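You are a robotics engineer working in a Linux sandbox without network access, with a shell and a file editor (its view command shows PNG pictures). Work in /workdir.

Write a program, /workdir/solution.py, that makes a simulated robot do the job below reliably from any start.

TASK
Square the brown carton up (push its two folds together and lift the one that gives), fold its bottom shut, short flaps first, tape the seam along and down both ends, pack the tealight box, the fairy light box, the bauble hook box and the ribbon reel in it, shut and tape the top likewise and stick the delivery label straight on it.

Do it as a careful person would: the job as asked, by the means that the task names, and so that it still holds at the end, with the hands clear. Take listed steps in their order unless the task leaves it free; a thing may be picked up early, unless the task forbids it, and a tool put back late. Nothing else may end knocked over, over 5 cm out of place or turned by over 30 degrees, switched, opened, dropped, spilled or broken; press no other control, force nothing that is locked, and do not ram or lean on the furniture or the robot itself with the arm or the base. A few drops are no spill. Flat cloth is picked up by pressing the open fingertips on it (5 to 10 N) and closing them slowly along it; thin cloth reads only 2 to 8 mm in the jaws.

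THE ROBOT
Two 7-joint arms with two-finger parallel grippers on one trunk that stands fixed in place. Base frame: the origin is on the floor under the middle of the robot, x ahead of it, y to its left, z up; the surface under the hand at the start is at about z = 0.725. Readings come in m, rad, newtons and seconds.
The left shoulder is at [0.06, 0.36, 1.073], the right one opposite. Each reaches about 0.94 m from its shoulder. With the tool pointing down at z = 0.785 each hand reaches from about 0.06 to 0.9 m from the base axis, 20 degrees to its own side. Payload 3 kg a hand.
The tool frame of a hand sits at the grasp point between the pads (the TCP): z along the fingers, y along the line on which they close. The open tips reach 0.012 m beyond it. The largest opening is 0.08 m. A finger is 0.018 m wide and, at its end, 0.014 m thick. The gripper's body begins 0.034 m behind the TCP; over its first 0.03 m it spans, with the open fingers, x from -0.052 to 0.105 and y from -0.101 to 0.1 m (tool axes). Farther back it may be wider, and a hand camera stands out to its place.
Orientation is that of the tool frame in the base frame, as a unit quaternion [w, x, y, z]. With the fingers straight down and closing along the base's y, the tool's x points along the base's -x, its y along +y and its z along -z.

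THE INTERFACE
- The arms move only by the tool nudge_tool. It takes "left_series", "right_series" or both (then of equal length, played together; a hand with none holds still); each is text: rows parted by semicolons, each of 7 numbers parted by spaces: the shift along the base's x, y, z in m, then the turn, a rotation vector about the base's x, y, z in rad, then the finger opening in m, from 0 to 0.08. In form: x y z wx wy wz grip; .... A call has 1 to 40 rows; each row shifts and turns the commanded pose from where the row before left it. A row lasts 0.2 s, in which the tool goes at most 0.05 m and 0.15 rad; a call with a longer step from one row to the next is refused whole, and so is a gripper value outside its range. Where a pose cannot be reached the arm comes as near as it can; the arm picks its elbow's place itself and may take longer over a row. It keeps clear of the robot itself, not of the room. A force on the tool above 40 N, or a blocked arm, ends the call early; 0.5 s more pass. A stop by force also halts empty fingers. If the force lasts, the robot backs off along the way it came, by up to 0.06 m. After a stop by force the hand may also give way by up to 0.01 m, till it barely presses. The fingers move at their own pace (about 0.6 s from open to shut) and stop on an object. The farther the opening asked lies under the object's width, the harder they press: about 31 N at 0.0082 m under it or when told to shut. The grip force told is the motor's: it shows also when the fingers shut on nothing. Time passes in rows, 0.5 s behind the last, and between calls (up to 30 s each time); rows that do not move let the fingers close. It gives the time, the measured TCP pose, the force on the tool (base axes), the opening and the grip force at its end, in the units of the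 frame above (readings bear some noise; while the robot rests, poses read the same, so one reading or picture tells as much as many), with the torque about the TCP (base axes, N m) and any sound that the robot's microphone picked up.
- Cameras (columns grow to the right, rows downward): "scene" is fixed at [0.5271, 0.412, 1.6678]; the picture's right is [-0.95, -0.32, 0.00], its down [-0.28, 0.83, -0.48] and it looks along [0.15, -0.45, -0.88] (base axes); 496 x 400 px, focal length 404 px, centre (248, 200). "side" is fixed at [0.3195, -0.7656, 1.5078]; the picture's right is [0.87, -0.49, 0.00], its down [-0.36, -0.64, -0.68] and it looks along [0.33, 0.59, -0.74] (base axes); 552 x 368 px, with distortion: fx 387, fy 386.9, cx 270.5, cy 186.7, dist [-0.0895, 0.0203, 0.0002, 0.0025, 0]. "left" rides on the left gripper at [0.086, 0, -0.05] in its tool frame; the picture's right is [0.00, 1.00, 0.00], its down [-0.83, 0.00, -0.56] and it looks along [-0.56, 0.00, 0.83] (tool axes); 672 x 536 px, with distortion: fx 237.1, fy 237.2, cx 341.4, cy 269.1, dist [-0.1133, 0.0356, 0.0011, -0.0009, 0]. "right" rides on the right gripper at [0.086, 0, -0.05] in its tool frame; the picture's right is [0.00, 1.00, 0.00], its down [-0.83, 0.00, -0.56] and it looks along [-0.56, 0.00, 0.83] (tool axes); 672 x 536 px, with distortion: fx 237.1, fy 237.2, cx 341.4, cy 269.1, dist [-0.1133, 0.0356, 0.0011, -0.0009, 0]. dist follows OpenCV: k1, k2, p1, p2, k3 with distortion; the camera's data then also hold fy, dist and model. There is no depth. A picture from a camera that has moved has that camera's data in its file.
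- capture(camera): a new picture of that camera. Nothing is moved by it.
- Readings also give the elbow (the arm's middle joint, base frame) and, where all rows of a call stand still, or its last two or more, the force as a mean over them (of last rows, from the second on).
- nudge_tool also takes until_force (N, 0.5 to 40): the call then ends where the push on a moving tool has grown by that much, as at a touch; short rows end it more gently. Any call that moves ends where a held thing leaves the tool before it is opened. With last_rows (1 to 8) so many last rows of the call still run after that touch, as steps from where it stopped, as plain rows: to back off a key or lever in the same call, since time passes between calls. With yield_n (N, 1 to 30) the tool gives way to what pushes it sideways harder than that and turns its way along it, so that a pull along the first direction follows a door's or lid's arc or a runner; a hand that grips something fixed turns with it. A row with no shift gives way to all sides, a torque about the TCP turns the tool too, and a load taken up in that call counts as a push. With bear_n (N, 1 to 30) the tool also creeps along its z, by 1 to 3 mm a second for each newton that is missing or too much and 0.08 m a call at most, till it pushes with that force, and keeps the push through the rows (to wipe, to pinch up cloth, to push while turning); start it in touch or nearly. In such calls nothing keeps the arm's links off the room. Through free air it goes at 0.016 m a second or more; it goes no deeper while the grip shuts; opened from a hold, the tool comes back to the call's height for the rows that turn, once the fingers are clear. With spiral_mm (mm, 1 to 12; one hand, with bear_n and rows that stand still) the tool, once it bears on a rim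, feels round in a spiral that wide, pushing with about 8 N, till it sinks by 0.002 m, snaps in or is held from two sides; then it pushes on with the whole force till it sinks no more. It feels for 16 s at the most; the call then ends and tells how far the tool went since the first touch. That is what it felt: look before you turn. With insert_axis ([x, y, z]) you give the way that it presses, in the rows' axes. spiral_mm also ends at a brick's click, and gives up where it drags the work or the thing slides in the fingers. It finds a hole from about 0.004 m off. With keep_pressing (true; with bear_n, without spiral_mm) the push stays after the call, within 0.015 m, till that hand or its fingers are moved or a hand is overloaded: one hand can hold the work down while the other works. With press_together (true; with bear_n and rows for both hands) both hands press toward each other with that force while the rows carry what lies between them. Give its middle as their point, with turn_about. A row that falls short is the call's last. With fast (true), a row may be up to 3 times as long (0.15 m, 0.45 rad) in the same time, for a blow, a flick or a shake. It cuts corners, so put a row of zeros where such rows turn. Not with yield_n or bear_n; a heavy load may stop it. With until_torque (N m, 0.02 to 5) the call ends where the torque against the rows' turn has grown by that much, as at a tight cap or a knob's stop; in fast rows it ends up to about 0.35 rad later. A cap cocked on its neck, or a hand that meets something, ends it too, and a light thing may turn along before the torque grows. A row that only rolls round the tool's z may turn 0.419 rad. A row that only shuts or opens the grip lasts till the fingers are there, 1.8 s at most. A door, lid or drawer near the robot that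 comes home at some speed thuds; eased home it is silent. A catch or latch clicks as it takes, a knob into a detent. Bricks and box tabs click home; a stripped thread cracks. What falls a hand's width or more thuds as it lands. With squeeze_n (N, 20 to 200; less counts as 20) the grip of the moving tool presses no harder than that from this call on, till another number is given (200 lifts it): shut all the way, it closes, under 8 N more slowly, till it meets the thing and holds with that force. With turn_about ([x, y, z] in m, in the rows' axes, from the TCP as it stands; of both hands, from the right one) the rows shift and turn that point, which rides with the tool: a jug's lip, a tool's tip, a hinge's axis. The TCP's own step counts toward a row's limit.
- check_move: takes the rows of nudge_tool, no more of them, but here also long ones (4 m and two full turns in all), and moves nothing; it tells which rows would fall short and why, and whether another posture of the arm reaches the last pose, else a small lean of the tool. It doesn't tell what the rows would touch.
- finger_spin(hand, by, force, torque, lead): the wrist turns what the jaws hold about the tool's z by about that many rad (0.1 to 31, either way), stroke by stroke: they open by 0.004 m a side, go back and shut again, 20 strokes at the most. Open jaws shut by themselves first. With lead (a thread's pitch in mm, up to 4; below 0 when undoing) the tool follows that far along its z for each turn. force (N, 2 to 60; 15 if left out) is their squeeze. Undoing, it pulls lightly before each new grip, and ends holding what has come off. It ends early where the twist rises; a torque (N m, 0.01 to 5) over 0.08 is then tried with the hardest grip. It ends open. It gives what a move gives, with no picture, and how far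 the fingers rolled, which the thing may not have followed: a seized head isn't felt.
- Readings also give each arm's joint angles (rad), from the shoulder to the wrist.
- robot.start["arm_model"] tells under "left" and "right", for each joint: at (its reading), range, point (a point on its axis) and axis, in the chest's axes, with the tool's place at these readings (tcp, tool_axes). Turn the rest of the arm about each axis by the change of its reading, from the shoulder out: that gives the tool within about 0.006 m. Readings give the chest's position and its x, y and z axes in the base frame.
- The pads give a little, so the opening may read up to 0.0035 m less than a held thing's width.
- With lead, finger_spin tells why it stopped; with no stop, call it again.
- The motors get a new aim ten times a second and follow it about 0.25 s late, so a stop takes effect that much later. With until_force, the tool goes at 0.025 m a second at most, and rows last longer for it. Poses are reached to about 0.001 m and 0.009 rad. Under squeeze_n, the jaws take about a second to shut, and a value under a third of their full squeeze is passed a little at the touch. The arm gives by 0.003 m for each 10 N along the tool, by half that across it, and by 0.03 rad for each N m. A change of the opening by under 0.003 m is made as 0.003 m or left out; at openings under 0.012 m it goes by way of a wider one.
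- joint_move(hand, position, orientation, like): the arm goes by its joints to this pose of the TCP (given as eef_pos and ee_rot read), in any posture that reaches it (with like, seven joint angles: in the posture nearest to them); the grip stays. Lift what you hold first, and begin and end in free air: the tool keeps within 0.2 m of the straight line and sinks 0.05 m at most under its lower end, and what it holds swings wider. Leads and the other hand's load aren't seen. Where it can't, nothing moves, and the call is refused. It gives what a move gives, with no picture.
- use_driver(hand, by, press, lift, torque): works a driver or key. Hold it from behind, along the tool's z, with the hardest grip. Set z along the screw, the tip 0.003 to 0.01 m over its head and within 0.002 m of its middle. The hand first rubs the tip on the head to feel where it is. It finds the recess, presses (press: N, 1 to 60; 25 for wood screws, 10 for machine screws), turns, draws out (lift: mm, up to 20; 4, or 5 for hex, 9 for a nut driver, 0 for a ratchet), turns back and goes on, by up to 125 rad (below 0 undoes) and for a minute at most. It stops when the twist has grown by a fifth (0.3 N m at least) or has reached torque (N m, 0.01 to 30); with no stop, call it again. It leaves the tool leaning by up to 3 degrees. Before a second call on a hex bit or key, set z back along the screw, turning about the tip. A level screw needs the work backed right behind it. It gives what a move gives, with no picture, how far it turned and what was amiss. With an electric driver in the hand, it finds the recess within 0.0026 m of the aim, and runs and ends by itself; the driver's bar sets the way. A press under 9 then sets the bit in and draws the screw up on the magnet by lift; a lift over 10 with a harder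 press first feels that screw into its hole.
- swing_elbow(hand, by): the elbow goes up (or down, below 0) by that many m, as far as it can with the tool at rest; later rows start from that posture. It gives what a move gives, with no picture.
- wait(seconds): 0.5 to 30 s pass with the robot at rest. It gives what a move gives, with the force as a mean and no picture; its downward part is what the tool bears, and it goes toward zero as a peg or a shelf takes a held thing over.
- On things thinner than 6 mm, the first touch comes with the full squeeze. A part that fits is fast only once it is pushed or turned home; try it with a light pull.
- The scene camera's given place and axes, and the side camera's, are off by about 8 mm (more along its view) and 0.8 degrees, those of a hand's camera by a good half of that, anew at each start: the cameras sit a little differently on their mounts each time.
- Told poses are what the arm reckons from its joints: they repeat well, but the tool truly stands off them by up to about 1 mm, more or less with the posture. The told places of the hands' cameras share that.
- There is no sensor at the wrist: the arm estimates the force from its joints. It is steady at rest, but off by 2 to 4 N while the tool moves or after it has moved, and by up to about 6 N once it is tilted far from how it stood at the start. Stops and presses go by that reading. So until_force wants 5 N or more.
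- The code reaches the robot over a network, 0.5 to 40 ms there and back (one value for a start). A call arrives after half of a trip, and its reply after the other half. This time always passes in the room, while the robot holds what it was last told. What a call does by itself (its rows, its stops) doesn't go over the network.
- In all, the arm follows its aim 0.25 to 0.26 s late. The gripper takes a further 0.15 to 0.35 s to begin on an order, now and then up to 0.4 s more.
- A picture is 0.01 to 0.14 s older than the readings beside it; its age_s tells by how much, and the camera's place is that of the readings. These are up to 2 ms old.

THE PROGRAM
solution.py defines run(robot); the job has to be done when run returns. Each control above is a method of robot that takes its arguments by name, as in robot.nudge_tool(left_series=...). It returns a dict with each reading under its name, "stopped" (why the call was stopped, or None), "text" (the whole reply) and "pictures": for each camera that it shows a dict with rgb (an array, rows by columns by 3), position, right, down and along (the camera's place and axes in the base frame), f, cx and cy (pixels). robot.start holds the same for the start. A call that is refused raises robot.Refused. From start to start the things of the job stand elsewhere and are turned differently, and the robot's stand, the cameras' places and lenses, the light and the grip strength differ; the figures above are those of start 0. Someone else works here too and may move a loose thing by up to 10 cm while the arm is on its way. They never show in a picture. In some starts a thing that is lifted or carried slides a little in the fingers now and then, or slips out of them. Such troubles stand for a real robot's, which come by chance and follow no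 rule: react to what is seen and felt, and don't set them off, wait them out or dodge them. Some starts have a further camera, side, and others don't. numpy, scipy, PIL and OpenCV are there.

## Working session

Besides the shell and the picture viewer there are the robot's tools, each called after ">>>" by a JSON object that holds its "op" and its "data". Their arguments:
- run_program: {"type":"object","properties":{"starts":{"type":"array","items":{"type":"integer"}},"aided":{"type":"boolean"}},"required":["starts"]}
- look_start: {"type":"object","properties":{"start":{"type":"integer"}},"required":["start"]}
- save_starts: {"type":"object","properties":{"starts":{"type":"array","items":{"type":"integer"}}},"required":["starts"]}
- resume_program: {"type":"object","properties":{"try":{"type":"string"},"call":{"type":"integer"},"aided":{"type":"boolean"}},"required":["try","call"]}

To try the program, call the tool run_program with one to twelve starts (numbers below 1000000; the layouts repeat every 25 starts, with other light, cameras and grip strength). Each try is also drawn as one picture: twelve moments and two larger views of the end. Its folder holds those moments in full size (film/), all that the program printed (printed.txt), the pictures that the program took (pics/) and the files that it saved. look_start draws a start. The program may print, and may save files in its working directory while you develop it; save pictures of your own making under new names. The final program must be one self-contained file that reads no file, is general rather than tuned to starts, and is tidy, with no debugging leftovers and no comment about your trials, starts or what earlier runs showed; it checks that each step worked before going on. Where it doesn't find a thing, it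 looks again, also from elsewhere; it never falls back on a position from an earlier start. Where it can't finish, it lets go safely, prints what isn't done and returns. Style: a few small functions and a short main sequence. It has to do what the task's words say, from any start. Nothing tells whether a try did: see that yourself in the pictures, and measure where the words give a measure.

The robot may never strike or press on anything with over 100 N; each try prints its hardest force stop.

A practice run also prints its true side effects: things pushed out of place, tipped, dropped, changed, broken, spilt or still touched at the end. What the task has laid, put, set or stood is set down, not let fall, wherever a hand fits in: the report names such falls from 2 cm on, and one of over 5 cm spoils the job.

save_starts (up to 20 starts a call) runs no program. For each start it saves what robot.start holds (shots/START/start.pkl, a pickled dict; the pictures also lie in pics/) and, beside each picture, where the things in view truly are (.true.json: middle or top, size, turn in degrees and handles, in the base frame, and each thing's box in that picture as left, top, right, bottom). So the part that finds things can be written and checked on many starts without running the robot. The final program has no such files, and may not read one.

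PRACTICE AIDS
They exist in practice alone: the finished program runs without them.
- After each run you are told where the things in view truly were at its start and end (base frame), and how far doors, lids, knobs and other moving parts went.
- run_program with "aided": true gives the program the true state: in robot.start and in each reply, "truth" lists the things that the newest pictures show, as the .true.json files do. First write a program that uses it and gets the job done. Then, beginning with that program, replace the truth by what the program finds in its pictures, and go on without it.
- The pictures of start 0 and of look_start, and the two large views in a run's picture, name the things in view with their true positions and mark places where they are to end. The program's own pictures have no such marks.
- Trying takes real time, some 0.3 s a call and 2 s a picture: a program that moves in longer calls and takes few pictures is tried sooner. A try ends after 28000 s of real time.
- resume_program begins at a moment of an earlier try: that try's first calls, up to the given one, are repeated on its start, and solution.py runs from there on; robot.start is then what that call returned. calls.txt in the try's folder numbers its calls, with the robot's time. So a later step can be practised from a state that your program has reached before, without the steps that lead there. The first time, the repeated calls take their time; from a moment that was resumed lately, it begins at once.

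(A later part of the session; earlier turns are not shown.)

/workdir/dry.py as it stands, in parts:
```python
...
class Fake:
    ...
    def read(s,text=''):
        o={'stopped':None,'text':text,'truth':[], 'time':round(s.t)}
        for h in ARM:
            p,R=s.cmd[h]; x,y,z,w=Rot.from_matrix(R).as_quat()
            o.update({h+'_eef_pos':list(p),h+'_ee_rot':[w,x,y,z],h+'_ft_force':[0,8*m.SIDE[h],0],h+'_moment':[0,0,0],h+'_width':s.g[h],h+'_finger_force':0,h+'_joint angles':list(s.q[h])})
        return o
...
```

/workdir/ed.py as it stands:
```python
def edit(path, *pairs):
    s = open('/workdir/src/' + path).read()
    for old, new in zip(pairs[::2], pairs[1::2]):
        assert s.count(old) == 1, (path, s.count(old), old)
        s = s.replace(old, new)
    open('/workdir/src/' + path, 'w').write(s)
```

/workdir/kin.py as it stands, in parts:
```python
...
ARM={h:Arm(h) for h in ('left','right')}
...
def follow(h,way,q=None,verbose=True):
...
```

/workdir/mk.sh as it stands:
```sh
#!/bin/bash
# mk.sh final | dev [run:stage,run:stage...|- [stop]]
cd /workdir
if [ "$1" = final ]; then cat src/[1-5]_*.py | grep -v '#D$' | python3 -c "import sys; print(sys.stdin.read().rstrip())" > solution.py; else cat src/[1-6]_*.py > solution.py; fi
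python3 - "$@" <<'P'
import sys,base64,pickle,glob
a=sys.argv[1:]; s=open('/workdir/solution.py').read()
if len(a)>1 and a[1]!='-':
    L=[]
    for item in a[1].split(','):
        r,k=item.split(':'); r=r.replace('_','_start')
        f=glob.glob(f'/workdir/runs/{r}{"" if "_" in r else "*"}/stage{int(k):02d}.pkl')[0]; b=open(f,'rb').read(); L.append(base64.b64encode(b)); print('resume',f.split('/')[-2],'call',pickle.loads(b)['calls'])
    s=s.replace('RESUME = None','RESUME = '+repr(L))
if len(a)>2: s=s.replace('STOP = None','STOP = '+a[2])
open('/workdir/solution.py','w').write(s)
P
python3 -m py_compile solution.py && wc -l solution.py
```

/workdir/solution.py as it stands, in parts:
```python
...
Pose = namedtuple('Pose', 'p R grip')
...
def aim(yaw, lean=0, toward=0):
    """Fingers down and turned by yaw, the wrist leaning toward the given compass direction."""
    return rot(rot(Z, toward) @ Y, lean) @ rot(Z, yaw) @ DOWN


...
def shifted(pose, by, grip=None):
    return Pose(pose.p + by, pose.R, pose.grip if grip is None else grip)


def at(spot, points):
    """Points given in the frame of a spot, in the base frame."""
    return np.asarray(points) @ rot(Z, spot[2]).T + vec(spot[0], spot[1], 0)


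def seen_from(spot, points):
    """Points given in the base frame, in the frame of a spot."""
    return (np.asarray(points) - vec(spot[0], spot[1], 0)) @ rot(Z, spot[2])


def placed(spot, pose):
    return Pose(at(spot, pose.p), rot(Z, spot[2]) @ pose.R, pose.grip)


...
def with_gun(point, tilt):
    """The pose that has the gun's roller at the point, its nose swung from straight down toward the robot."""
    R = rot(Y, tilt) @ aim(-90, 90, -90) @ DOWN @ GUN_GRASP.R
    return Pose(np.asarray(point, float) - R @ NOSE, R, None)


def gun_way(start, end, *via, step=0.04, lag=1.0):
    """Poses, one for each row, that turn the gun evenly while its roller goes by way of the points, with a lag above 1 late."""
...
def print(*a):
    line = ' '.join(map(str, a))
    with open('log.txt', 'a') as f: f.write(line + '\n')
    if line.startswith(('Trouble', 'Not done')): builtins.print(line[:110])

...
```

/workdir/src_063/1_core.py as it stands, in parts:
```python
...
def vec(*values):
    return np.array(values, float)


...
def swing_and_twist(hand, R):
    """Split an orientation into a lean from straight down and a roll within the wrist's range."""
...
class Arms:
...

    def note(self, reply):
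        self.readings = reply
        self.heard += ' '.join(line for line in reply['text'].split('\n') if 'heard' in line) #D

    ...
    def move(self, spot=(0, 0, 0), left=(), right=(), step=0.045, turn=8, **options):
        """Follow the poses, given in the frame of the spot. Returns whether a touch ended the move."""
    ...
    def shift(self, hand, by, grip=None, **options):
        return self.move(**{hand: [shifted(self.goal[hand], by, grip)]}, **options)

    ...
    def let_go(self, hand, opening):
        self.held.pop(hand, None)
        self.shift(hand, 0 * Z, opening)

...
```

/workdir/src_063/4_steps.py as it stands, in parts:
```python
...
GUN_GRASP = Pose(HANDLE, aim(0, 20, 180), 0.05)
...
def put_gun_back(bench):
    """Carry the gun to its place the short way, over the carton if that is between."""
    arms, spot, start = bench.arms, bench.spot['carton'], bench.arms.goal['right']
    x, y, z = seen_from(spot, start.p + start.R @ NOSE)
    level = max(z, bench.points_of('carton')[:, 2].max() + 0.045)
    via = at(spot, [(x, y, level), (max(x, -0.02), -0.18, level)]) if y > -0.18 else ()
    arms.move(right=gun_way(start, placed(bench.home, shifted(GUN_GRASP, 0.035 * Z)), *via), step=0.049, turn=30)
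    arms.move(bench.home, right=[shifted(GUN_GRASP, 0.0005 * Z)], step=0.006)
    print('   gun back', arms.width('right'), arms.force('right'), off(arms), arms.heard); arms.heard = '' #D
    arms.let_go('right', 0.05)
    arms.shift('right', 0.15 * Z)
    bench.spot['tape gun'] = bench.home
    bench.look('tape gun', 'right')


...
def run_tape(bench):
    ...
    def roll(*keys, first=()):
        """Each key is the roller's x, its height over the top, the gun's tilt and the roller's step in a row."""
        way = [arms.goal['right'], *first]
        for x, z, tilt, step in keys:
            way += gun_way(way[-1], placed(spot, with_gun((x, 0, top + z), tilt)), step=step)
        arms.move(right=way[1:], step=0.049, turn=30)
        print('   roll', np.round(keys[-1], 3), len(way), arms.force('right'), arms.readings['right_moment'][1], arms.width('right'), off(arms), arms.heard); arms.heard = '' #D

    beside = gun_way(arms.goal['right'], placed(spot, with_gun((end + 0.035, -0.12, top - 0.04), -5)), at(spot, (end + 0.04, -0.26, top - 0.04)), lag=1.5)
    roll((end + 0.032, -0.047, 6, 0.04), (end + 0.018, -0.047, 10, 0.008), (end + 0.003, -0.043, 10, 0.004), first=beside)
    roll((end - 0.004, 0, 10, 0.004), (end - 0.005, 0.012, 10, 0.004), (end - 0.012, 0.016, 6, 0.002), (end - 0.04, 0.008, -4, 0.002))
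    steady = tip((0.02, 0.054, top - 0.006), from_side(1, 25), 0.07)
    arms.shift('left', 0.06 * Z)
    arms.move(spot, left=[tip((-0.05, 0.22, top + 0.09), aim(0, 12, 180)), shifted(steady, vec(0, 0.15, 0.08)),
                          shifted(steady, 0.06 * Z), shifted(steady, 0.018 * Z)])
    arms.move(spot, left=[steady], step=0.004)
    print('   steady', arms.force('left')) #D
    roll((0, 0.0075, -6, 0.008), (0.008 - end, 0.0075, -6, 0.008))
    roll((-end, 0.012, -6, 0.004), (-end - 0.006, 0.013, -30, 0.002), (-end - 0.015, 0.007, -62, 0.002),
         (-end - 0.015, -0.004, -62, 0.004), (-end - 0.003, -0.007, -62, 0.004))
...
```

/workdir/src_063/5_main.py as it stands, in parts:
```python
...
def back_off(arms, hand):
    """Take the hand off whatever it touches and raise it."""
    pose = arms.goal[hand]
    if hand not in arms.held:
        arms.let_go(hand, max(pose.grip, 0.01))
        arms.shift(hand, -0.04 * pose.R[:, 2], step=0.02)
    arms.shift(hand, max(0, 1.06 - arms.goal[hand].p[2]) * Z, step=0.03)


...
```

```bash
cd /workdir && cat > /tmp/flip.py <<'P'
import sys; sys.path.insert(0,'/workdir')
import numpy as np
from kin import ARM, follow
import importlib.util
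sp=importlib.util.spec_from_file_location('sol','/workdir/solution.py'); m=importlib.util.module_from_spec(sp); sp.loader.exec_module(m)
np.set_printoptions(suppress=True,precision=2,linewidth=200)
a=ARM['right']; V=m.vec
for home in (V(.7585,-.3716,5),V(.7585,-.472,5),V(.7328,-.4447,1.6),V(.738,-.459,26)):
  for top in (0.8285,0.904):
    for lift,lean in ((0.035,20),(0.13,20),(0.13,10),(0.17,20)):
      out=[]
      for q3 in (0,0.4,-0.4):
        spot=m.WORK
        start=m.placed(spot,m.with_gun((-0.1135-0.045,0,top-0.044),-30))
        mid=m.placed(spot,m.with_gun((0,0,top+0.01),-6))
        q,_=follow('right',[(V(.68,-.45,1.0),m.DOWN)],np.array([-q3,0.2,q3,2.1,0,1,0.]),False)
        q,w=follow('right',[(p.p,p.R) for p in m.gun_way(m.Pose(V(.68,-.45,1.0),m.DOWN,None),mid)]+[(start.p,start.R)],q,False)
        x,y,z=m.seen_from(spot,start.p+start.R@m.NOSE); level=top+0.045
        via=m.at(spot,[(x,y,level),(-0.02,-0.18,level)])
        G=m.GUN_GRASP
        way=m.gun_way(start,m.placed(home,m.shifted(G._replace(R=m.aim(0,lean,180)),lift*m.Z)),*via)+[m.placed(home,m.shifted(G,l*m.Z)) for l in (0.035,0.0)]
        Q=[]
        for p in way:
            q,w=follow('right',[(p.p,p.R)],q,False); Q.append(q)
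        Q=np.array(Q); out.append(f'q5max {Q[:,4].max():.2f} q5min {Q[:,4].min():.2f} end {Q[-1,[2,4,5]]}')
      print(home,top,lift,lean,len(way),' | '.join(out))
P
cat src/[1-5]_*.py > solution.py; python3 /tmp/flip.py
```

```text
[ 0.76 -0.37  5.  ] 0.8285 0.035 20 20 q5max 2.02 q5min 0.70 end [-0.    0.73  0.04] | q5max 2.06 q5min 0.42 end [0.07 0.43 0.  ] | q5max 2.00 q5min 0.99 end [-0.17  1.06  0.13]
[ 0.76 -0.37  5.  ] 0.8285 0.13 20 20 q5max 2.02 q5min 0.27 end [ 0.08  0.32 -0.01] | q5max 2.06 q5min -0.09 end [ 0.11 -0.09 -0.01] | q5max 2.00 q5min 0.56 end [-0.01  0.75  0.04]
[ 0.76 -0.37  5.  ] 0.8285 0.13 10 19 q5max 2.01 q5min 0.00 end [ 0.1   0.03 -0.01] | q5max 2.04 q5min -0.49 end [ 0.15 -0.49  0.01] | q5max 1.99 q5min 0.27 end [0.05 0.5  0.01]
[ 0.76 -0.37  5.  ] 0.8285 0.17 20 20 q5max 2.02 q5min 0.13 end [ 0.09  0.15 -0.01] | q5max 2.06 q5min -0.33 end [ 0.13 -0.33 -0.01] | q5max 2.00 q5min 0.39 end [0.03 0.61 0.02]
[ 0.76 -0.37  5.  ] 0.904 0.035 20 20 q5max 1.87 q5min 0.62 end [0.03 0.63 0.02] | q5max 1.93 q5min 0.26 end [ 0.09  0.26 -0.01] | q5max 1.83 q5min 0.97 end [-0.15  1.03  0.12]
[ 0.76 -0.37  5.  ] 0.904 0.13 20 20 q5max 1.88 q5min 0.19 end [ 0.09  0.22 -0.01] | q5max 1.93 q5min -0.25 end [ 0.12 -0.25 -0.01] | q5max 1.84 q5min 0.52 end [0.01 0.68 0.03]
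[ 0.76 -0.37  5.  ] 0.904 0.13 10 19 q5max 1.86 q5min -0.02 end [ 0.11 -0.02 -0.01] | q5max 1.91 q5min -0.54 end [ 0.16 -0.54  0.01] | q5max 1.81 q5min 0.24 end [0.06 0.45 0.  ]
[ 0.76 -0.37  5.  ] 0.904 0.17 20 20 q5max 1.88 q5min 0.06 end [ 0.1   0.06 -0.01] | q5max 1.93 q5min -0.45 end [ 0.15 -0.45  0.  ] | q5max 1.84 q5min 0.35 end [0.05 0.54 0.01]
[ 0.76 -0.47  5.  ] 0.8285 0.035 20 20 q5max 2.02 q5min 0.72 end [0.01 0.75 0.11] | q5max 2.06 q5min 0.37 end [0.13 0.37 0.06] | q5max 2.00 q5min 1.03 end [-0.21  1.1   0.23]
[ 0.76 -0.47  5.  ] 0.8285 0.13 20 20 q5max 2.02 q5min 0.38 end [0.11 0.45 0.06] | q5max 2.06 q5min -0.01 end [ 0.2  -0.01  0.04] | q5max 2.00 q5min 0.67 end [-0.06  0.89  0.15]
[ 0.76 -0.47  5.  ] 0.8285 0.13 10 19 q5max 2.00 q5min 0.10 end [0.16 0.21 0.05] | q5max 2.04 q5min -0.32 end [ 0.25 -0.32  0.05] | q5max 1.98 q5min 0.36 end [0.04 0.68 0.1 ]
[ 0.76 -0.47  5.  ] 0.8285 0.17 20 20 q5max 2.02 q5min 0.27 end [0.14 0.34 0.05] | q5max 2.06 q5min -0.18 end [ 0.22 -0.18  0.05] | q5max 2.00 q5min 0.53 end [-0.01  0.8   0.12]
[ 0.76 -0.47  5.  ] 0.904 0.035 20 20 q5max 1.87 q5min 0.67 end [0.04 0.7  0.1 ] | q5max 1.92 q5min 0.28 end [0.15 0.28 0.05] | q5max 1.83 q5min 1.02 end [-0.21  1.09  0.22]
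[ 0.76 -0.47  5.  ] 0.904 0.13 20 20 q5max 1.87 q5min 0.35 end [0.12 0.41 0.06] | q5max 1.93 q5min -0.08 end [ 0.21 -0.08  0.04] | q5max 1.83 q5min 0.66 end [-0.05  0.87  0.14]
[ 0.76 -0.47  5.  ] 0.904 0.13 10 19 q5max 1.85 q5min 0.09 end [0.17 0.19 0.05] | q5max 1.91 q5min -0.32 end [ 0.25 -0.32  0.05] | q5max 1.81 q5min 0.35 end [0.05 0.66 0.1 ]
[ 0.76 -0.47  5.  ] 0.904 0.17 20 20 q5max 1.87 q5min 0.26 end [0.15 0.31 0.05] | q5max 1.93 q5min -0.21 end [ 0.23 -0.21  0.05] | q5max 1.83 q5min 0.52 end [-0.    0.78  0.12]
[ 0.73 -0.44  1.6 ] 0.8285 0.035 20 20 q5max 2.02 q5min 0.77 end [0.06 0.8  0.01] | q5max 2.06 q5min 0.44 end [ 0.13  0.44 -0.03] | q5max 2.00 q5min 1.09 end [-0.15  1.18  0.13]
[ 0.73 -0.44  1.6 ] 0.8285 0.13 20 20 q5max 2.02 q5min 0.33 end [ 0.13  0.39 -0.03] | q5max 2.06 q5min -0.08 end [ 0.15 -0.08 -0.05] | q5max 2.00 q5min 0.63 end [0.03 0.88 0.03]
[ 0.73 -0.44  1.6 ] 0.8285 0.13 10 19 q5max 2.00 q5min 0.04 end [ 0.15  0.11 -0.05] | q5max 2.04 q5min -0.45 end [ 0.16 -0.45 -0.03] | q5max 1.98 q5min 0.30 end [ 0.11  0.61 -0.02]
[ 0.73 -0.44  1.6 ] 0.8285 0.17 20 20 q5max 2.02 q5min 0.19 end [ 0.14  0.23 -0.04] | q5max 2.06 q5min -0.31 end [ 0.15 -0.31 -0.04] | q5max 2.00 q5min 0.44 end [0.08 0.73 0.  ]
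[ 0.73 -0.44  1.6 ] 0.904 0.035 20 20 q5max 1.87 q5min 0.70 end [ 0.08  0.73 -0.  ] | q5max 1.93 q5min 0.30 end [ 0.14  0.3  -0.04] | q5max 1.83 q5min 1.07 end [-0.13  1.15  0.12]
[ 0.73 -0.44  1.6 ] 0.904 0.13 20 20 q5max 1.87 q5min 0.28 end [ 0.14  0.32 -0.04] | q5max 1.93 q5min -0.18 end [ 0.15 -0.18 -0.04] | q5max 1.83 q5min 0.59 end [0.05 0.82 0.02]
[ 0.73 -0.44  1.6 ] 0.904 0.13 10 19 q5max 1.85 q5min 0.03 end [ 0.15  0.08 -0.05] | q5max 1.91 q5min -0.46 end [ 0.16 -0.46 -0.03] | q5max 1.81 q5min 0.28 end [ 0.11  0.57 -0.02]
[ 0.73 -0.44  1.6 ] 0.904 0.17 20 20 q5max 1.87 q5min 0.16 end [ 0.14  0.18 -0.04] | q5max 1.93 q5min -0.37 end [ 0.16 -0.37 -0.04] | q5max 1.83 q5min 0.42 end [ 0.09  0.68 -0.01]
[ 0.74 -0.46 26.  ] 0.8285 0.035 20 22 q5max 2.02 q5min 0.76 end [0.04 0.8  0.27] | q5max 2.06 q5min 0.41 end [0.24 0.41 0.19] | q5max 2.00 q5min 1.05 end [-0.25  1.11  0.41]
[ 0.74 -0.46 26.  ] 0.8285 0.13 20 22 q5max 2.03 q5min 0.52 end [0.15 0.63 0.22] | q5max 2.06 q5min 0.14 end [0.34 0.14 0.16] | q5max 2.01 q5min 0.77 end [-0.13  1.    0.35]
[ 0.74 -0.46 26.  ] 0.8285 0.13 10 22 q5max 2.01 q5min 0.19 end [0.25 0.41 0.19] | q5max 2.05 q5min -0.13 end [ 0.41 -0.12  0.16] | q5max 1.99 q5min 0.44 end [0.01 0.84 0.28]
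[ 0.74 -0.46 26.  ] 0.8285 0.17 20 22 q5max 2.02 q5min 0.44 end [0.18 0.56 0.21] | q5max 2.06 q5min 0.04 end [0.36 0.04 0.16] | q5max 2.01 q5min 0.66 end [-0.09  0.95  0.33]
[ 0.74 -0.46 26.  ] 0.904 0.035 20 22 q5max 1.88 q5min 0.78 end [0.02 0.82 0.28] | q5max 1.94 q5min 0.40 end [0.25 0.41 0.19] | q5max 1.84 q5min 1.09 end [-0.29  1.15  0.43]
[ 0.74 -0.46 26.  ] 0.904 0.13 20 22 q5max 1.88 q5min 0.54 end [0.13 0.65 0.23] | q5max 1.94 q5min 0.17 end [0.33 0.17 0.17] | q5max 1.84 q5min 0.80 end [-0.17  1.04  0.37]
[ 0.74 -0.46 26.  ] 0.904 0.13 10 22 q5max 1.87 q5min 0.20 end [0.24 0.43 0.19] | q5max 1.93 q5min -0.11 end [ 0.4  -0.08  0.16] | q5max 1.83 q5min 0.46 end [-0.01  0.86  0.29]
[ 0.74 -0.46 26.  ] 0.904 0.17 20 22 q5max 1.88 q5min 0.46 end [0.16 0.6  0.22] | q5max 1.94 q5min 0.09 end [0.35 0.09 0.16] | q5max 1.85 q5min 0.69 end [-0.13  1.    0.35]
```

```bash
cd /workdir && cat > /tmp/flip2.py <<'P'
exec(open('/tmp/flip.py').read().split('for home')[0])
for home in (V(.7585,-.3716,5),V(.7585,-.472,5),V(.738,-.459,26)):
    G=m.placed(home,m.GUN_GRASP)
    q,e=a.ik(G.p,G.R,np.array([-0.3,0.6,0.3,2.1,2.7,-0.3,-3.0]),it=200); print(home,q,round(e,4))
    q1,w=follow('right',[(G.p+0.15*m.Z,G.R)],q,False); print('  up',q1,round(w,3))
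    p,R=a.fk(q1)
    for lean in (45,55,65):
        q2,w=follow('right',[(V(*p[:2],1.06),m.aim(0,lean,180))],q1,False); print('  climb',lean,q2,round(w,3))
P
python3 /tmp/flip2.py
```

```text
[ 0.76 -0.37  5.  ] [-0.28  0.98  0.34  1.41  2.68 -0.47 -2.98] 0.0
  up [-0.33  0.66  0.36  1.57  2.83 -0.55 -3.08] 0.024
  climb 45 [-0.56  0.26  0.58  1.81  2.83 -0.34 -2.95] 0.0
  climb 55 [-0.5   0.15  0.48  1.98  2.83 -0.07 -2.9 ] 0.0
  climb 65 [ 0.55  0.08 -0.6   2.13  2.83  0.2  -2.82] 0.0
[ 0.76 -0.47  5.  ] [-0.51  1.06  0.43  1.29  2.69 -0.55 -3.23] 0.0002
  up [-0.56  0.7   0.44  1.53  2.83 -0.55 -3.27] 0.033
  climb 45 [-1.02  0.4   0.91  1.74  2.83 -0.39 -3.18] 0.0
  climb 55 [-1.25  0.35  1.1   1.91  2.83 -0.14 -3.19] 0.0
  climb 65 [-1.44  0.32  1.26  2.06  2.8   0.12 -3.16] 0.0
[ 0.74 -0.46 26.  ] [-0.68  1.1   0.61  1.34  2.62 -0.55 -3.62] 0.0209
  up [-0.76  0.75  0.65  1.56  2.76 -0.55 -3.62] 0.053
  climb 45 [-1.1   0.39  0.97  1.77  2.83 -0.38 -3.19] 0.0
  climb 55 [-1.34  0.35  1.18  1.94  2.83 -0.13 -3.2 ] 0.0
  climb 65 [-1.55  0.35  1.35  2.08  2.83  0.11 -3.23] 0.0
```

```bash
cd /workdir && python3 - <<'P'
from ed import edit
edit('1_core.py', '''    def note(self, reply):
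''', '''    def hears(self, sound):
        return any(line.startswith('heard') and sound in line for line in self.readings['text'].split('\\n'))

    def note(self, reply):
''')
edit('4_steps.py', '''    roll((end + 0.032, -0.047, 6, 0.04), (end + 0.018, -0.047, 10, 0.008), (end + 0.003, -0.043, 10, 0.004), first=beside)
    roll((end - 0.004, 0, 10, 0.004), (end - 0.005, 0.012, 10, 0.004), (end - 0.012, 0.016, 6, 0.002), (end - 0.04, 0.008, -4, 0.002))
''', '''    roll((end + 0.032, -0.047, 6, 0.04), (end + 0.018, -0.047, 10, 0.008), first=beside)
    # The gun gives in the grip, and its roller sinks as it does. Press on until the tape takes.
    for x in end + np.arange(0.002, -0.015, -0.004):
        roll((x, -0.0426 + 0.45 * (end - x), 10, 0.004))
        if arms.hears('rip') or arms.readings['right_moment'][1] < -1.1:
            break
    roll((x - 0.006, 0.002 + 0.32 * (end - x), 10, 0.004))
    roll((end + 0.002, 0.019, 10, 0.003), (end - 0.009, 0.019, -2, 0.003), (end - 0.012, 0.009, -4, 0.002), (end - 0.04, 0.008, -4, 0.004))
''', '''    arms.move(right=gun_way(start, placed(bench.home, shifted(GUN_GRASP, 0.035 * Z)), *via), step=0.049, turn=30)
    arms.move(bench.home, right=[shifted(GUN_GRASP, 0.0005 * Z)], step=0.006)
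''', '''    above = shifted(GUN_GRASP._replace(R=aim(0, 10, 180)), 0.13 * Z)
    down = [placed(bench.home, shifted(GUN_GRASP, lift * Z)) for lift in (0.09, 0.055, 0.025)]
    arms.move(right=gun_way(start, placed(bench.home, above), *via) + down, step=0.049, turn=30)
    arms.move(bench.home, right=[shifted(GUN_GRASP, 0.0005 * Z)], step=0.006)
''')
edit('5_main.py', '''    """Take the hand off whatever it touches and raise it."""
    pose = arms.goal[hand]
    if hand not in arms.held:
        arms.let_go(hand, max(pose.grip, 0.01))
        arms.shift(hand, -0.04 * pose.R[:, 2], step=0.02)
''', '''    """Take the hand off whatever it touches and raise it; with the wrist flipped over, it can only rise leaning back."""
    pose, angles = arms.goal[hand], arms.readings[hand + '_joint angles']
    if hand not in arms.held:
        arms.let_go(hand, max(pose.grip, 0.01))
        if abs(angles[4]) > 2.5 and angles[5] < 0:
            arms.move(**{hand: [Pose(vec(*pose.p[:2], 1.06), aim(swing_and_twist(hand, pose.R)[3], 55, 180), None)]})
        else:
            arms.shift(hand, -0.04 * pose.R[:, 2], step=0.02)
''')
P
grep -rh 'heard' runs/0[0-3]*/printed.txt | head -5; grep -rn "heard" dev/base.py | head; sed -i "s/o={'stopped':None,'text':text,/o={'stopped':None,'text':text+'\\\\nheard: rip'*int(os.environ.get('RIP',1)),/" dry.py; cat src/[1-5]_*.py > solution.py; for n in 3 19; do RIP=0 TAPE="0 0 0" python3 dry.py $n 2>&1 | cut -c1-150 | grep -v '   roll'; done
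```

```text
-0.008 roller [ 0.7542 -0.1464  0.8573] F [ 4.  -0.2 -4.4] M [-0.26, -0.92, -0.1] w 0.0218 Fl [-1.  3. 16.] [-0.049  0.017 -0.   ] ['heard: rip']
0.03 roller [ 0.7541 -0.1478  0.8712] F [ 4.7  0.2 -6.1] M [-0.25, -0.9, -0.14] w 0.0218 Fl [-1.  3. 16.] [-0.049  0.018 -0.   ] ['heard: rip']
0.015 roller [ 0.754  -0.1476  0.887 ] F [ 3.6 -2.  -7. ] M [-0.21, -0.73, -0.15] w 0.0218 Fl [-1.  3. 16.] [-0.05   0.017 -0.001] ['heard: rip']
30 roller [ 0.7493 -0.1463  0.9104] F [ 0.7 -0.5 -2.4] M [-0.29, -0.08, -0.14] w 0.0218 Fl [-1.  3. 16.] [-0.05   0.017 -0.   ] ['heard: rip']
110:    extra = [l for l in b.last['text'].split('\n') if 'sound' in l or 'heard' in l or 'microphone' in l]
116:    extra = [l[7:] for l in b.last['text'].split('\n') if 'heard' in l]
home [0. 0. 0.] 0.027
Traceback (most recent call last):
  File "/workdir/dry.py", line 115, in <module>
    for n in sys.argv[1:]: go(int(n),len(sys.argv)>2)
                           ~~^^^^^^^^^^^^^^^^^^^^^^^^
  File "/workdir/dry.py", line 111, in go
    try: m.run(f)
         ~~~~~^^^
  File "/workdir/solution.py", line 1857, in run
    if not attempt(bench, step, *arguments):
           ~~~~~~~^^^^^^^^^^^^^^^^^^^^^^^^^
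  File "/workdir/solution.py", line 1846, in attempt
    step(bench, *arguments)
    ~~~~^^^^^^^^^^^^^^^^^^^
  File "/workdir/solution.py", line 1317, in tape
    run_tape(bench)
    ~~~~~~~~^^^^^^^
  File "/workdir/solution.py", line 1286, in run_tape
    put_gun_back(bench)
    ~~~~~~~~~~~~^^^^^^^
  File "/workdir/solution.py", line 1228, in put_gun_back
    arms.move(right=gun_way(start, placed(bench.home, above), *via) + down, step=0.049, turn=30)
    ~~~~~~~~~^^^^^^^^^^^^^^^^^^^^^^^^^^^^^^^^^^^^^^^^^^^^^^^^^^^^^^^^^^^^^^^^^^^^^^^^^^^^^^^^^^^
  File "/workdir/solution.py", line 173, in move
    self.note(self.robot.nudge_tool(**self.series(part), **options))
              ~~~~~~~~~~~~~~~~~~~~~^^^^^^^^^^^^^^^^^^^^^^^^^^^^^^^^
  File "/workdir/dry.py", line 36, in nudge_tool
    v=rows[h][i]; assert np.linalg.norm(v[:3])<=.05 and np.linalg.norm(v[3:6])<=.15,(v,where())
                         ^^^^^^^^^^^^^^^^^^^^^^^^^^^^^^^^^^^^^^^^^^^^^^^^^^^^^^^^^^
AssertionError: (array([ 0.      ,  0.      , -0.04    ,  0.015212, -0.173869,  0.      ,
        0.      ]), 'tape:1317/run_tape:1286/put_gun_back:1228')
home [0. 0. 0.] 0.006
Traceback (most recent call last):
  File "/workdir/dry.py", line 115, in <module>
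    for n in sys.argv[1:]: go(int(n),len(sys.argv)>2)
                           ~~^^^^^^^^^^^^^^^^^^^^^^^^
  File "/workdir/dry.py", line 111, in go
    try: m.run(f)
         ~~~~~^^^
  File "/workdir/solution.py", line 1857, in run
    if not attempt(bench, step, *arguments):
           ~~~~~~~^^^^^^^^^^^^^^^^^^^^^^^^^
  File "/workdir/solution.py", line 1846, in attempt
    step(bench, *arguments)
    ~~~~^^^^^^^^^^^^^^^^^^^
  File "/workdir/solution.py", line 1317, in tape
    run_tape(bench)
    ~~~~~~~~^^^^^^^
  File "/workdir/solution.py", line 1286, in run_tape
    put_gun_back(bench)
    ~~~~~~~~~~~~^^^^^^^
  File "/workdir/solution.py", line 1228, in put_gun_back
    arms.move(right=gun_way(start, placed(bench.home, above), *via) + down, step=0.049, turn=30)
    ~~~~~~~~~^^^^^^^^^^^^^^^^^^^^^^^^^^^^^^^^^^^^^^^^^^^^^^^^^^^^^^^^^^^^^^^^^^^^^^^^^^^^^^^^^^^
  File "/workdir/solution.py", line 173, in move
    self.note(self.robot.nudge_tool(**self.series(part), **options))
              ~~~~~~~~~~~~~~~~~~~~~^^^^^^^^^^^^^^^^^^^^^^^^^^^^^^^^
  File "/workdir/dry.py", line 36, in nudge_tool
    v=rows[h][i]; assert np.linalg.norm(v[:3])<=.05 and np.linalg.norm(v[3:6])<=.15,(v,where())
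                         ^^^^^^^^^^^^^^^^^^^^^^^^^^^^^^^^^^^^^^^^^^^^^^^^^^^^^^^^^^
AssertionError: (array([ 0.      ,  0.      , -0.04    ,  0.02429 , -0.172834,  0.      ,
        0.      ]), 'tape:1317/run_tape:1286/put_gun_back:1228')
```

```bash
cd /workdir && python3 - <<'P'
from ed import edit
edit('4_steps.py', '''    down = [placed(bench.home, shifted(GUN_GRASP, lift * Z)) for lift in (0.09, 0.055, 0.025)]
    arms.move(right=gun_way(start, placed(bench.home, above), *via) + down, step=0.049, turn=30)
''', '''    arms.move(right=gun_way(start, placed(bench.home, above), *via), step=0.049, turn=30)
    arms.move(bench.home, right=[shifted(GUN_GRASP, 0.025 * Z)], step=0.03)
''')
P
cat src/[1-5]_*.py > solution.py; for n in 3 19 21; do RIP=0 TAPE="0 0 0" python3 dry.py $n 2>&1 | cut -c1-150 | grep -v '   roll'; done
```

```text
home [0. 0. 0.] 0.027
start 3 done 78 calls 189 s
home [0. 0. 0.] 0.006
start 19 done 78 calls 191 s
home [0. 0. 0.] 0.023
start 21 done 78 calls 191 s
```

```bash
cd /workdir && cp -r src src_064 && ./mk.sh dev
```

```text
1914 solution.py
```

>>> {"op": "run_program", "data": {"starts": [154,162,159,142,103,124,134,129,130,135,136,148], "aided": true}}

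```text
start 154: the program ran to its end; ended at 1291 s after 639 calls; force stops 0; side effects: none; picture: runs/064_start154/film.png
truly, at the start (base frame, m): brown carton middle [0.653, -0.114, 0.727], turned -96.0 degrees; tealight box middle [0.686, 0.087, 0.743], turned 111.0 degrees; brown carton inside top [0.608, -0.11, 0.803], turned -96.0 degrees; fairy light box middle [0.709, 0.247, 0.745], turned 48.0 degrees; bauble hook box middle [0.9, 0.131, 0.737], turned -139.0 degrees; ribbon reel middle [0.927, 0.247, 0.74], turned -41.0 degrees; delivery label middle [0.877, -0.644, 0.8], turned -104.0 degrees; brown carton back bottom flap middle [0.55, -0.255, 0.736], turned to 0.0 degrees (shut 90.0, open 0.0); brown carton back wall middle [0.638, -0.264, 0.736], turned to 178.0 degrees (shut 90.0, open 0.0); brown carton back top flap middle [0.727, -0.272, 0.736], turned to 0.0 degrees (shut 90.0, open 0.0); brown carton front bottom flap middle [0.564, -0.106, 0.727], turned to 0.0 degrees (shut 90.0, open 0.0); brown carton left bottom flap middle [0.572, -0.071, 0.733], turned to 0.0 degrees (shut 90.0, open 0.0); brown carton left wall middle [0.656, -0.079, 0.733], turned to 2.0 degrees (shut 90.0, open 0.0); brown carton front top flap middle [0.741, -0.123, 0.727], turned to 0.0 degrees (shut 90.0, open 0.0); red tape gun middle [0.725, -0.478, 0.754], turned -4.0 degrees; brown carton left top flap middle [0.741, -0.088, 0.733], turned to 0.0 degrees (shut 90.0, open 0.0)
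truly, at the end (base frame, m): brown carton middle [0.656, -0.056, 0.777], turned -11.0 degrees; tealight box middle [0.671, -0.137, 0.749], turned -106.0 degrees; brown carton inside top [0.641, -0.131, 0.733], turned -11.0 degrees; fairy light box middle [0.612, -0.129, 0.752], turned 82.0 degrees; bauble hook box middle [0.653, -0.1, 0.781], turned -99.0 degrees; ribbon reel middle [0.639, -0.166, 0.784], turned -102.0 degrees; delivery label middle [0.631, -0.098, 0.83], turned -101.0 degrees; red tape gun middle [0.73, -0.477, 0.754], turned -4.0 degrees; brown carton back top flap middle [0.638, -0.17, 0.828], turned to 90.1 degrees (shut 90.0, open 0.0); wooden gift tray middle [0.706, 0.64, 0.74], turned -90.0 degrees; brown carton back wall middle [0.631, -0.208, 0.777], turned to 91.9 degrees (shut 90.0, open 0.0); label feeder middle [0.902, -0.65, 0.762], turned -104.0 degrees; brown carton right top flap middle [0.716, -0.147, 0.824], turned to 89.9 degrees (shut 90.0, open 0.0)
truly, parts that move: brown carton back bottom flap turns from 90 (shut) to 0 (open) degrees: 0 at the start, -99.6 to 90.3 on the way, 90 at the end; brown carton back wall turns from 90 (shut) to 0 (open) degrees: 178 at the start, 45 to 178 on the way, 91.9 at the end; brown carton back top flap turns from 90 (shut) to 0 (open) degrees: 0 at the start, -99.2 to 90.3 on the way, 90.1 at the end; brown carton front bottom flap turns from 90 (shut) to 0 (open) degrees: 0 at the start, -99 to 90.3 on the way, 90 at the end; brown carton left bottom flap turns from 90 (shut) to 0 (open) degrees: 0 at the start, 0 to 104.1 on the way, 89.7 at the end; brown carton left wall turns from 90 (shut) to 0 (open) degrees: 2 at the start, 2 to 135 on the way, 88.1 at the end; brown carton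 front top flap turns from 90 (shut) to 0 (open) degrees: 0 at the start, -99.5 to 90.4 on the way, 90.2 at the end; brown carton left top flap turns from 90 (shut) to 0 (open) degrees: 0 at the start, -83.4 to 102.5 on the way, 89.9 at the end
Trouble: the tape does not cover the seam and both ends
Trouble: the tape does not cover the seam and both ends
Trouble: the tape does not cover the seam and both ends

start 162: the program ran to its end; ended at 838 s after 399 calls; force stops 0; side effects: none; picture: runs/064_start162/film.png
truly, at the start (base frame, m): brown carton middle [0.659, -0.015, 0.727], turned -83.0 degrees; tealight box middle [0.611, 0.287, 0.743], turned -156.0 degrees; brown carton inside top [0.615, -0.021, 0.803], turned -83.0 degrees; fairy light box middle [0.831, 0.151, 0.745], turned -121.0 degrees; bauble hook box middle [0.858, -0.053, 0.737], turned -133.0 degrees; ribbon reel middle [0.763, 0.268, 0.74], turned -65.0 degrees; delivery label middle [0.752, -0.592, 0.8], turned -97.0 degrees; brown carton back bottom flap middle [0.588, -0.175, 0.736], turned to 0.0 degrees (shut 90.0, open 0.0); brown carton right bottom flap middle [0.596, -0.209, 0.729], turned to -0.0 degrees (shut 90.0, open 0.0); brown carton back wall middle [0.676, -0.164, 0.736], turned to 178.0 degrees (shut 90.0, open 0.0); brown carton right wall middle [0.68, -0.199, 0.729], turned to 2.0 degrees (shut 90.0, open 0.0); brown carton left bottom flap middle [0.571, 0.01, 0.733], turned to 0.0 degrees (shut 90.0, open 0.0); brown carton left wall middle [0.655, 0.019, 0.733], turned to 2.0 degrees (shut 90.0, open 0.0); brown carton back top flap middle [0.765, -0.154, 0.736], turned to 0.0 degrees (shut 90.0, open 0.0); brown carton front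 bottom flap middle [0.571, -0.026, 0.727], turned to 0.0 degrees (shut 90.0, open 0.0); red tape gun middle [0.734, -0.41, 0.754], turned 9.0 degrees
truly, at the end (base frame, m): brown carton middle [0.647, -0.06, 0.777], turned -6.0 degrees; tealight box middle [0.667, -0.139, 0.749], turned 79.0 degrees; brown carton inside top [0.639, -0.137, 0.733], turned -6.0 degrees; fairy light box middle [0.607, -0.139, 0.752], turned -93.0 degrees; bauble hook box middle [0.645, -0.1, 0.781], turned -96.0 degrees; ribbon reel middle [0.639, -0.171, 0.784], turned -41.0 degrees; delivery label middle [0.623, -0.106, 0.83], turned -96.0 degrees; label feeder middle [0.778, -0.595, 0.762], turned -97.0 degrees; red tape gun middle [0.741, -0.41, 0.754], turned 6.0 degrees; brown carton back top flap middle [0.635, -0.175, 0.828], turned to 90.0 degrees (shut 90.0, open 0.0); brown carton back wall middle [0.631, -0.213, 0.777], turned to 90.1 degrees (shut 90.0, open 0.0); brown carton right top flap middle [0.712, -0.145, 0.824], turned to 89.9 degrees (shut 90.0, open 0.0); wooden gift tray middle [0.706, 0.69, 0.74], turned -90.0 degrees; brown carton left top flap middle [0.566, -0.129, 0.824], turned to 89.9 degrees (shut 90.0, open 0.0)
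truly, parts that move: brown carton back bottom flap turns from 90 (shut) to 0 (open) degrees: 0 at the start, -99.3 to 90.3 on the way, 90 at the end; brown carton right bottom flap turns from 90 (shut) to 0 (open) degrees: -0 at the start, -0 to 103.8 on the way, 89.7 at the end; brown carton back wall turns from 90 (shut) to 0 (open) degrees: 178 at the start, 45 to 178 on the way, 90.1 at the end; brown carton right wall turns from 90 (shut) to 0 (open) degrees: 2 at the start, 2 to 135 on the way, 89.9 at the end; brown carton left bottom flap turns from 90 (shut) to 0 (open) degrees: 0 at the start, 0 to 106.3 on the way, 89.7 at the end; brown carton left wall turns from 90 (shut) to 0 (open) degrees: 2 at the start, 2 to 135 on the way, 89.9 at the end; brown carton back top flap turns from 90 (shut) to 0 (open) degrees: 0 at the start, -100.1 to 90.3 on the way, 90 at the end; brown carton front bottom flap turns from 90 (shut) to 0 (open) degrees: 0 at the start, -98.6 to 90.4 on the way, 90 at the end

start 159: the program ran to its end; ended at 795 s after 386 calls; force stops 0; side effects: none; picture: runs/064_start159/film.png
truly, at the start (base frame, m): brown carton middle [0.701, -0.12, 0.727], turned -90.0 degrees; tealight box middle [0.596, 0.233, 0.743], turned -2.0 degrees; brown carton inside top [0.656, -0.12, 0.803], turned -90.0 degrees; fairy light box middle [0.793, 0.208, 0.745], turned -32.0 degrees; bauble hook box middle [0.687, 0.152, 0.737], turned -144.0 degrees; ribbon reel middle [0.883, -0.035, 0.74], turned -20.0 degrees; delivery label middle [0.801, -0.645, 0.8], turned -90.0 degrees; brown carton right bottom flap middle [0.616, -0.305, 0.729], turned to -0.0 degrees (shut 90.0, open 0.0); brown carton back bottom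 flap middle [0.612, -0.27, 0.736], turned to 0.0 degrees (shut 90.0, open 0.0); brown carton right wall middle [0.701, -0.305, 0.729], turned to 2.0 degrees (shut 90.0, open 0.0); brown carton back wall middle [0.701, -0.27, 0.736], turned to 178.0 degrees (shut 90.0, open 0.0); red tape gun middle [0.725, -0.483, 0.754], turned 5.0 degrees; brown carton right top flap middle [0.786, -0.305, 0.729], turned to -0.0 degrees (shut 90.0, open 0.0); brown carton back top flap middle [0.79, -0.27, 0.736], turned to 0.0 degrees (shut 90.0, open 0.0); brown carton left bottom flap middle [0.616, -0.085, 0.733], turned to 0.0 degrees (shut 90.0, open 0.0); brown carton front bottom flap middle [0.612, -0.12, 0.727], turned to 0.0 degrees (shut 90.0, open 0.0)
truly, at the end (base frame, m): brown carton middle [0.646, -0.061, 0.777], turned -8.0 degrees; tealight box middle [0.667, -0.143, 0.75], turned 78.0 degrees; brown carton inside top [0.636, -0.137, 0.733], turned -8.0 degrees; fairy light box middle [0.604, -0.138, 0.752], turned 87.0 degrees; bauble hook box middle [0.645, -0.101, 0.781], turned -97.0 degrees; ribbon reel middle [0.635, -0.17, 0.784], turned 62.0 degrees; delivery label middle [0.625, -0.106, 0.83], turned -98.0 degrees; red tape gun middle [0.727, -0.483, 0.754], turned 4.0 degrees; label feeder middle [0.827, -0.645, 0.762], turned -90.0 degrees; brown carton back top flap middle [0.631, -0.175, 0.828], turned to 90.0 degrees (shut 90.0, open 0.0); brown carton back wall middle [0.626, -0.213, 0.777], turned to 90.2 degrees (shut 90.0, open 0.0); wooden gift tray middle [0.706, 0.64, 0.74], turned -90.0 degrees; brown carton right top flap middle [0.709, -0.147, 0.824], turned to 89.9 degrees (shut 90.0, open 0.0); brown carton left top flap middle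 [0.563, -0.127, 0.824], turned to 89.9 degrees (shut 90.0, open 0.0)
truly, parts that move: brown carton right bottom flap turns from 90 (shut) to 0 (open) degrees: -0 at the start, -0 to 104.1 on the way, 89.7 at the end; brown carton back bottom flap turns from 90 (shut) to 0 (open) degrees: 0 at the start, -99.4 to 90.3 on the way, 90 at the end; brown carton right wall turns from 90 (shut) to 0 (open) degrees: 2 at the start, 2 to 135 on the way, 89.8 at the end; brown carton back wall turns from 90 (shut) to 0 (open) degrees: 178 at the start, 45 to 178 on the way, 90.2 at the end; brown carton right top flap turns from 90 (shut) to 0 (open) degrees: -0 at the start, -84.6 to 106.5 on the way, 89.9 at the end; brown carton back top flap turns from 90 (shut) to 0 (open) degrees: 0 at the start, -98.4 to 90.3 on the way, 90 at the end; brown carton left bottom flap turns from 90 (shut) to 0 (open) degrees: 0 at the start, 0 to 104.4 on the way, 89.7 at the end; brown carton front bottom flap turns from 90 (shut) to 0 (open) degrees: 0 at the start, -99.2 to 90.3 on the way, 90 at the end

start 142: the program ran to its end; ended at 815 s after 404 calls; force stops 0; side effects: none; picture: runs/064_start142/film.png
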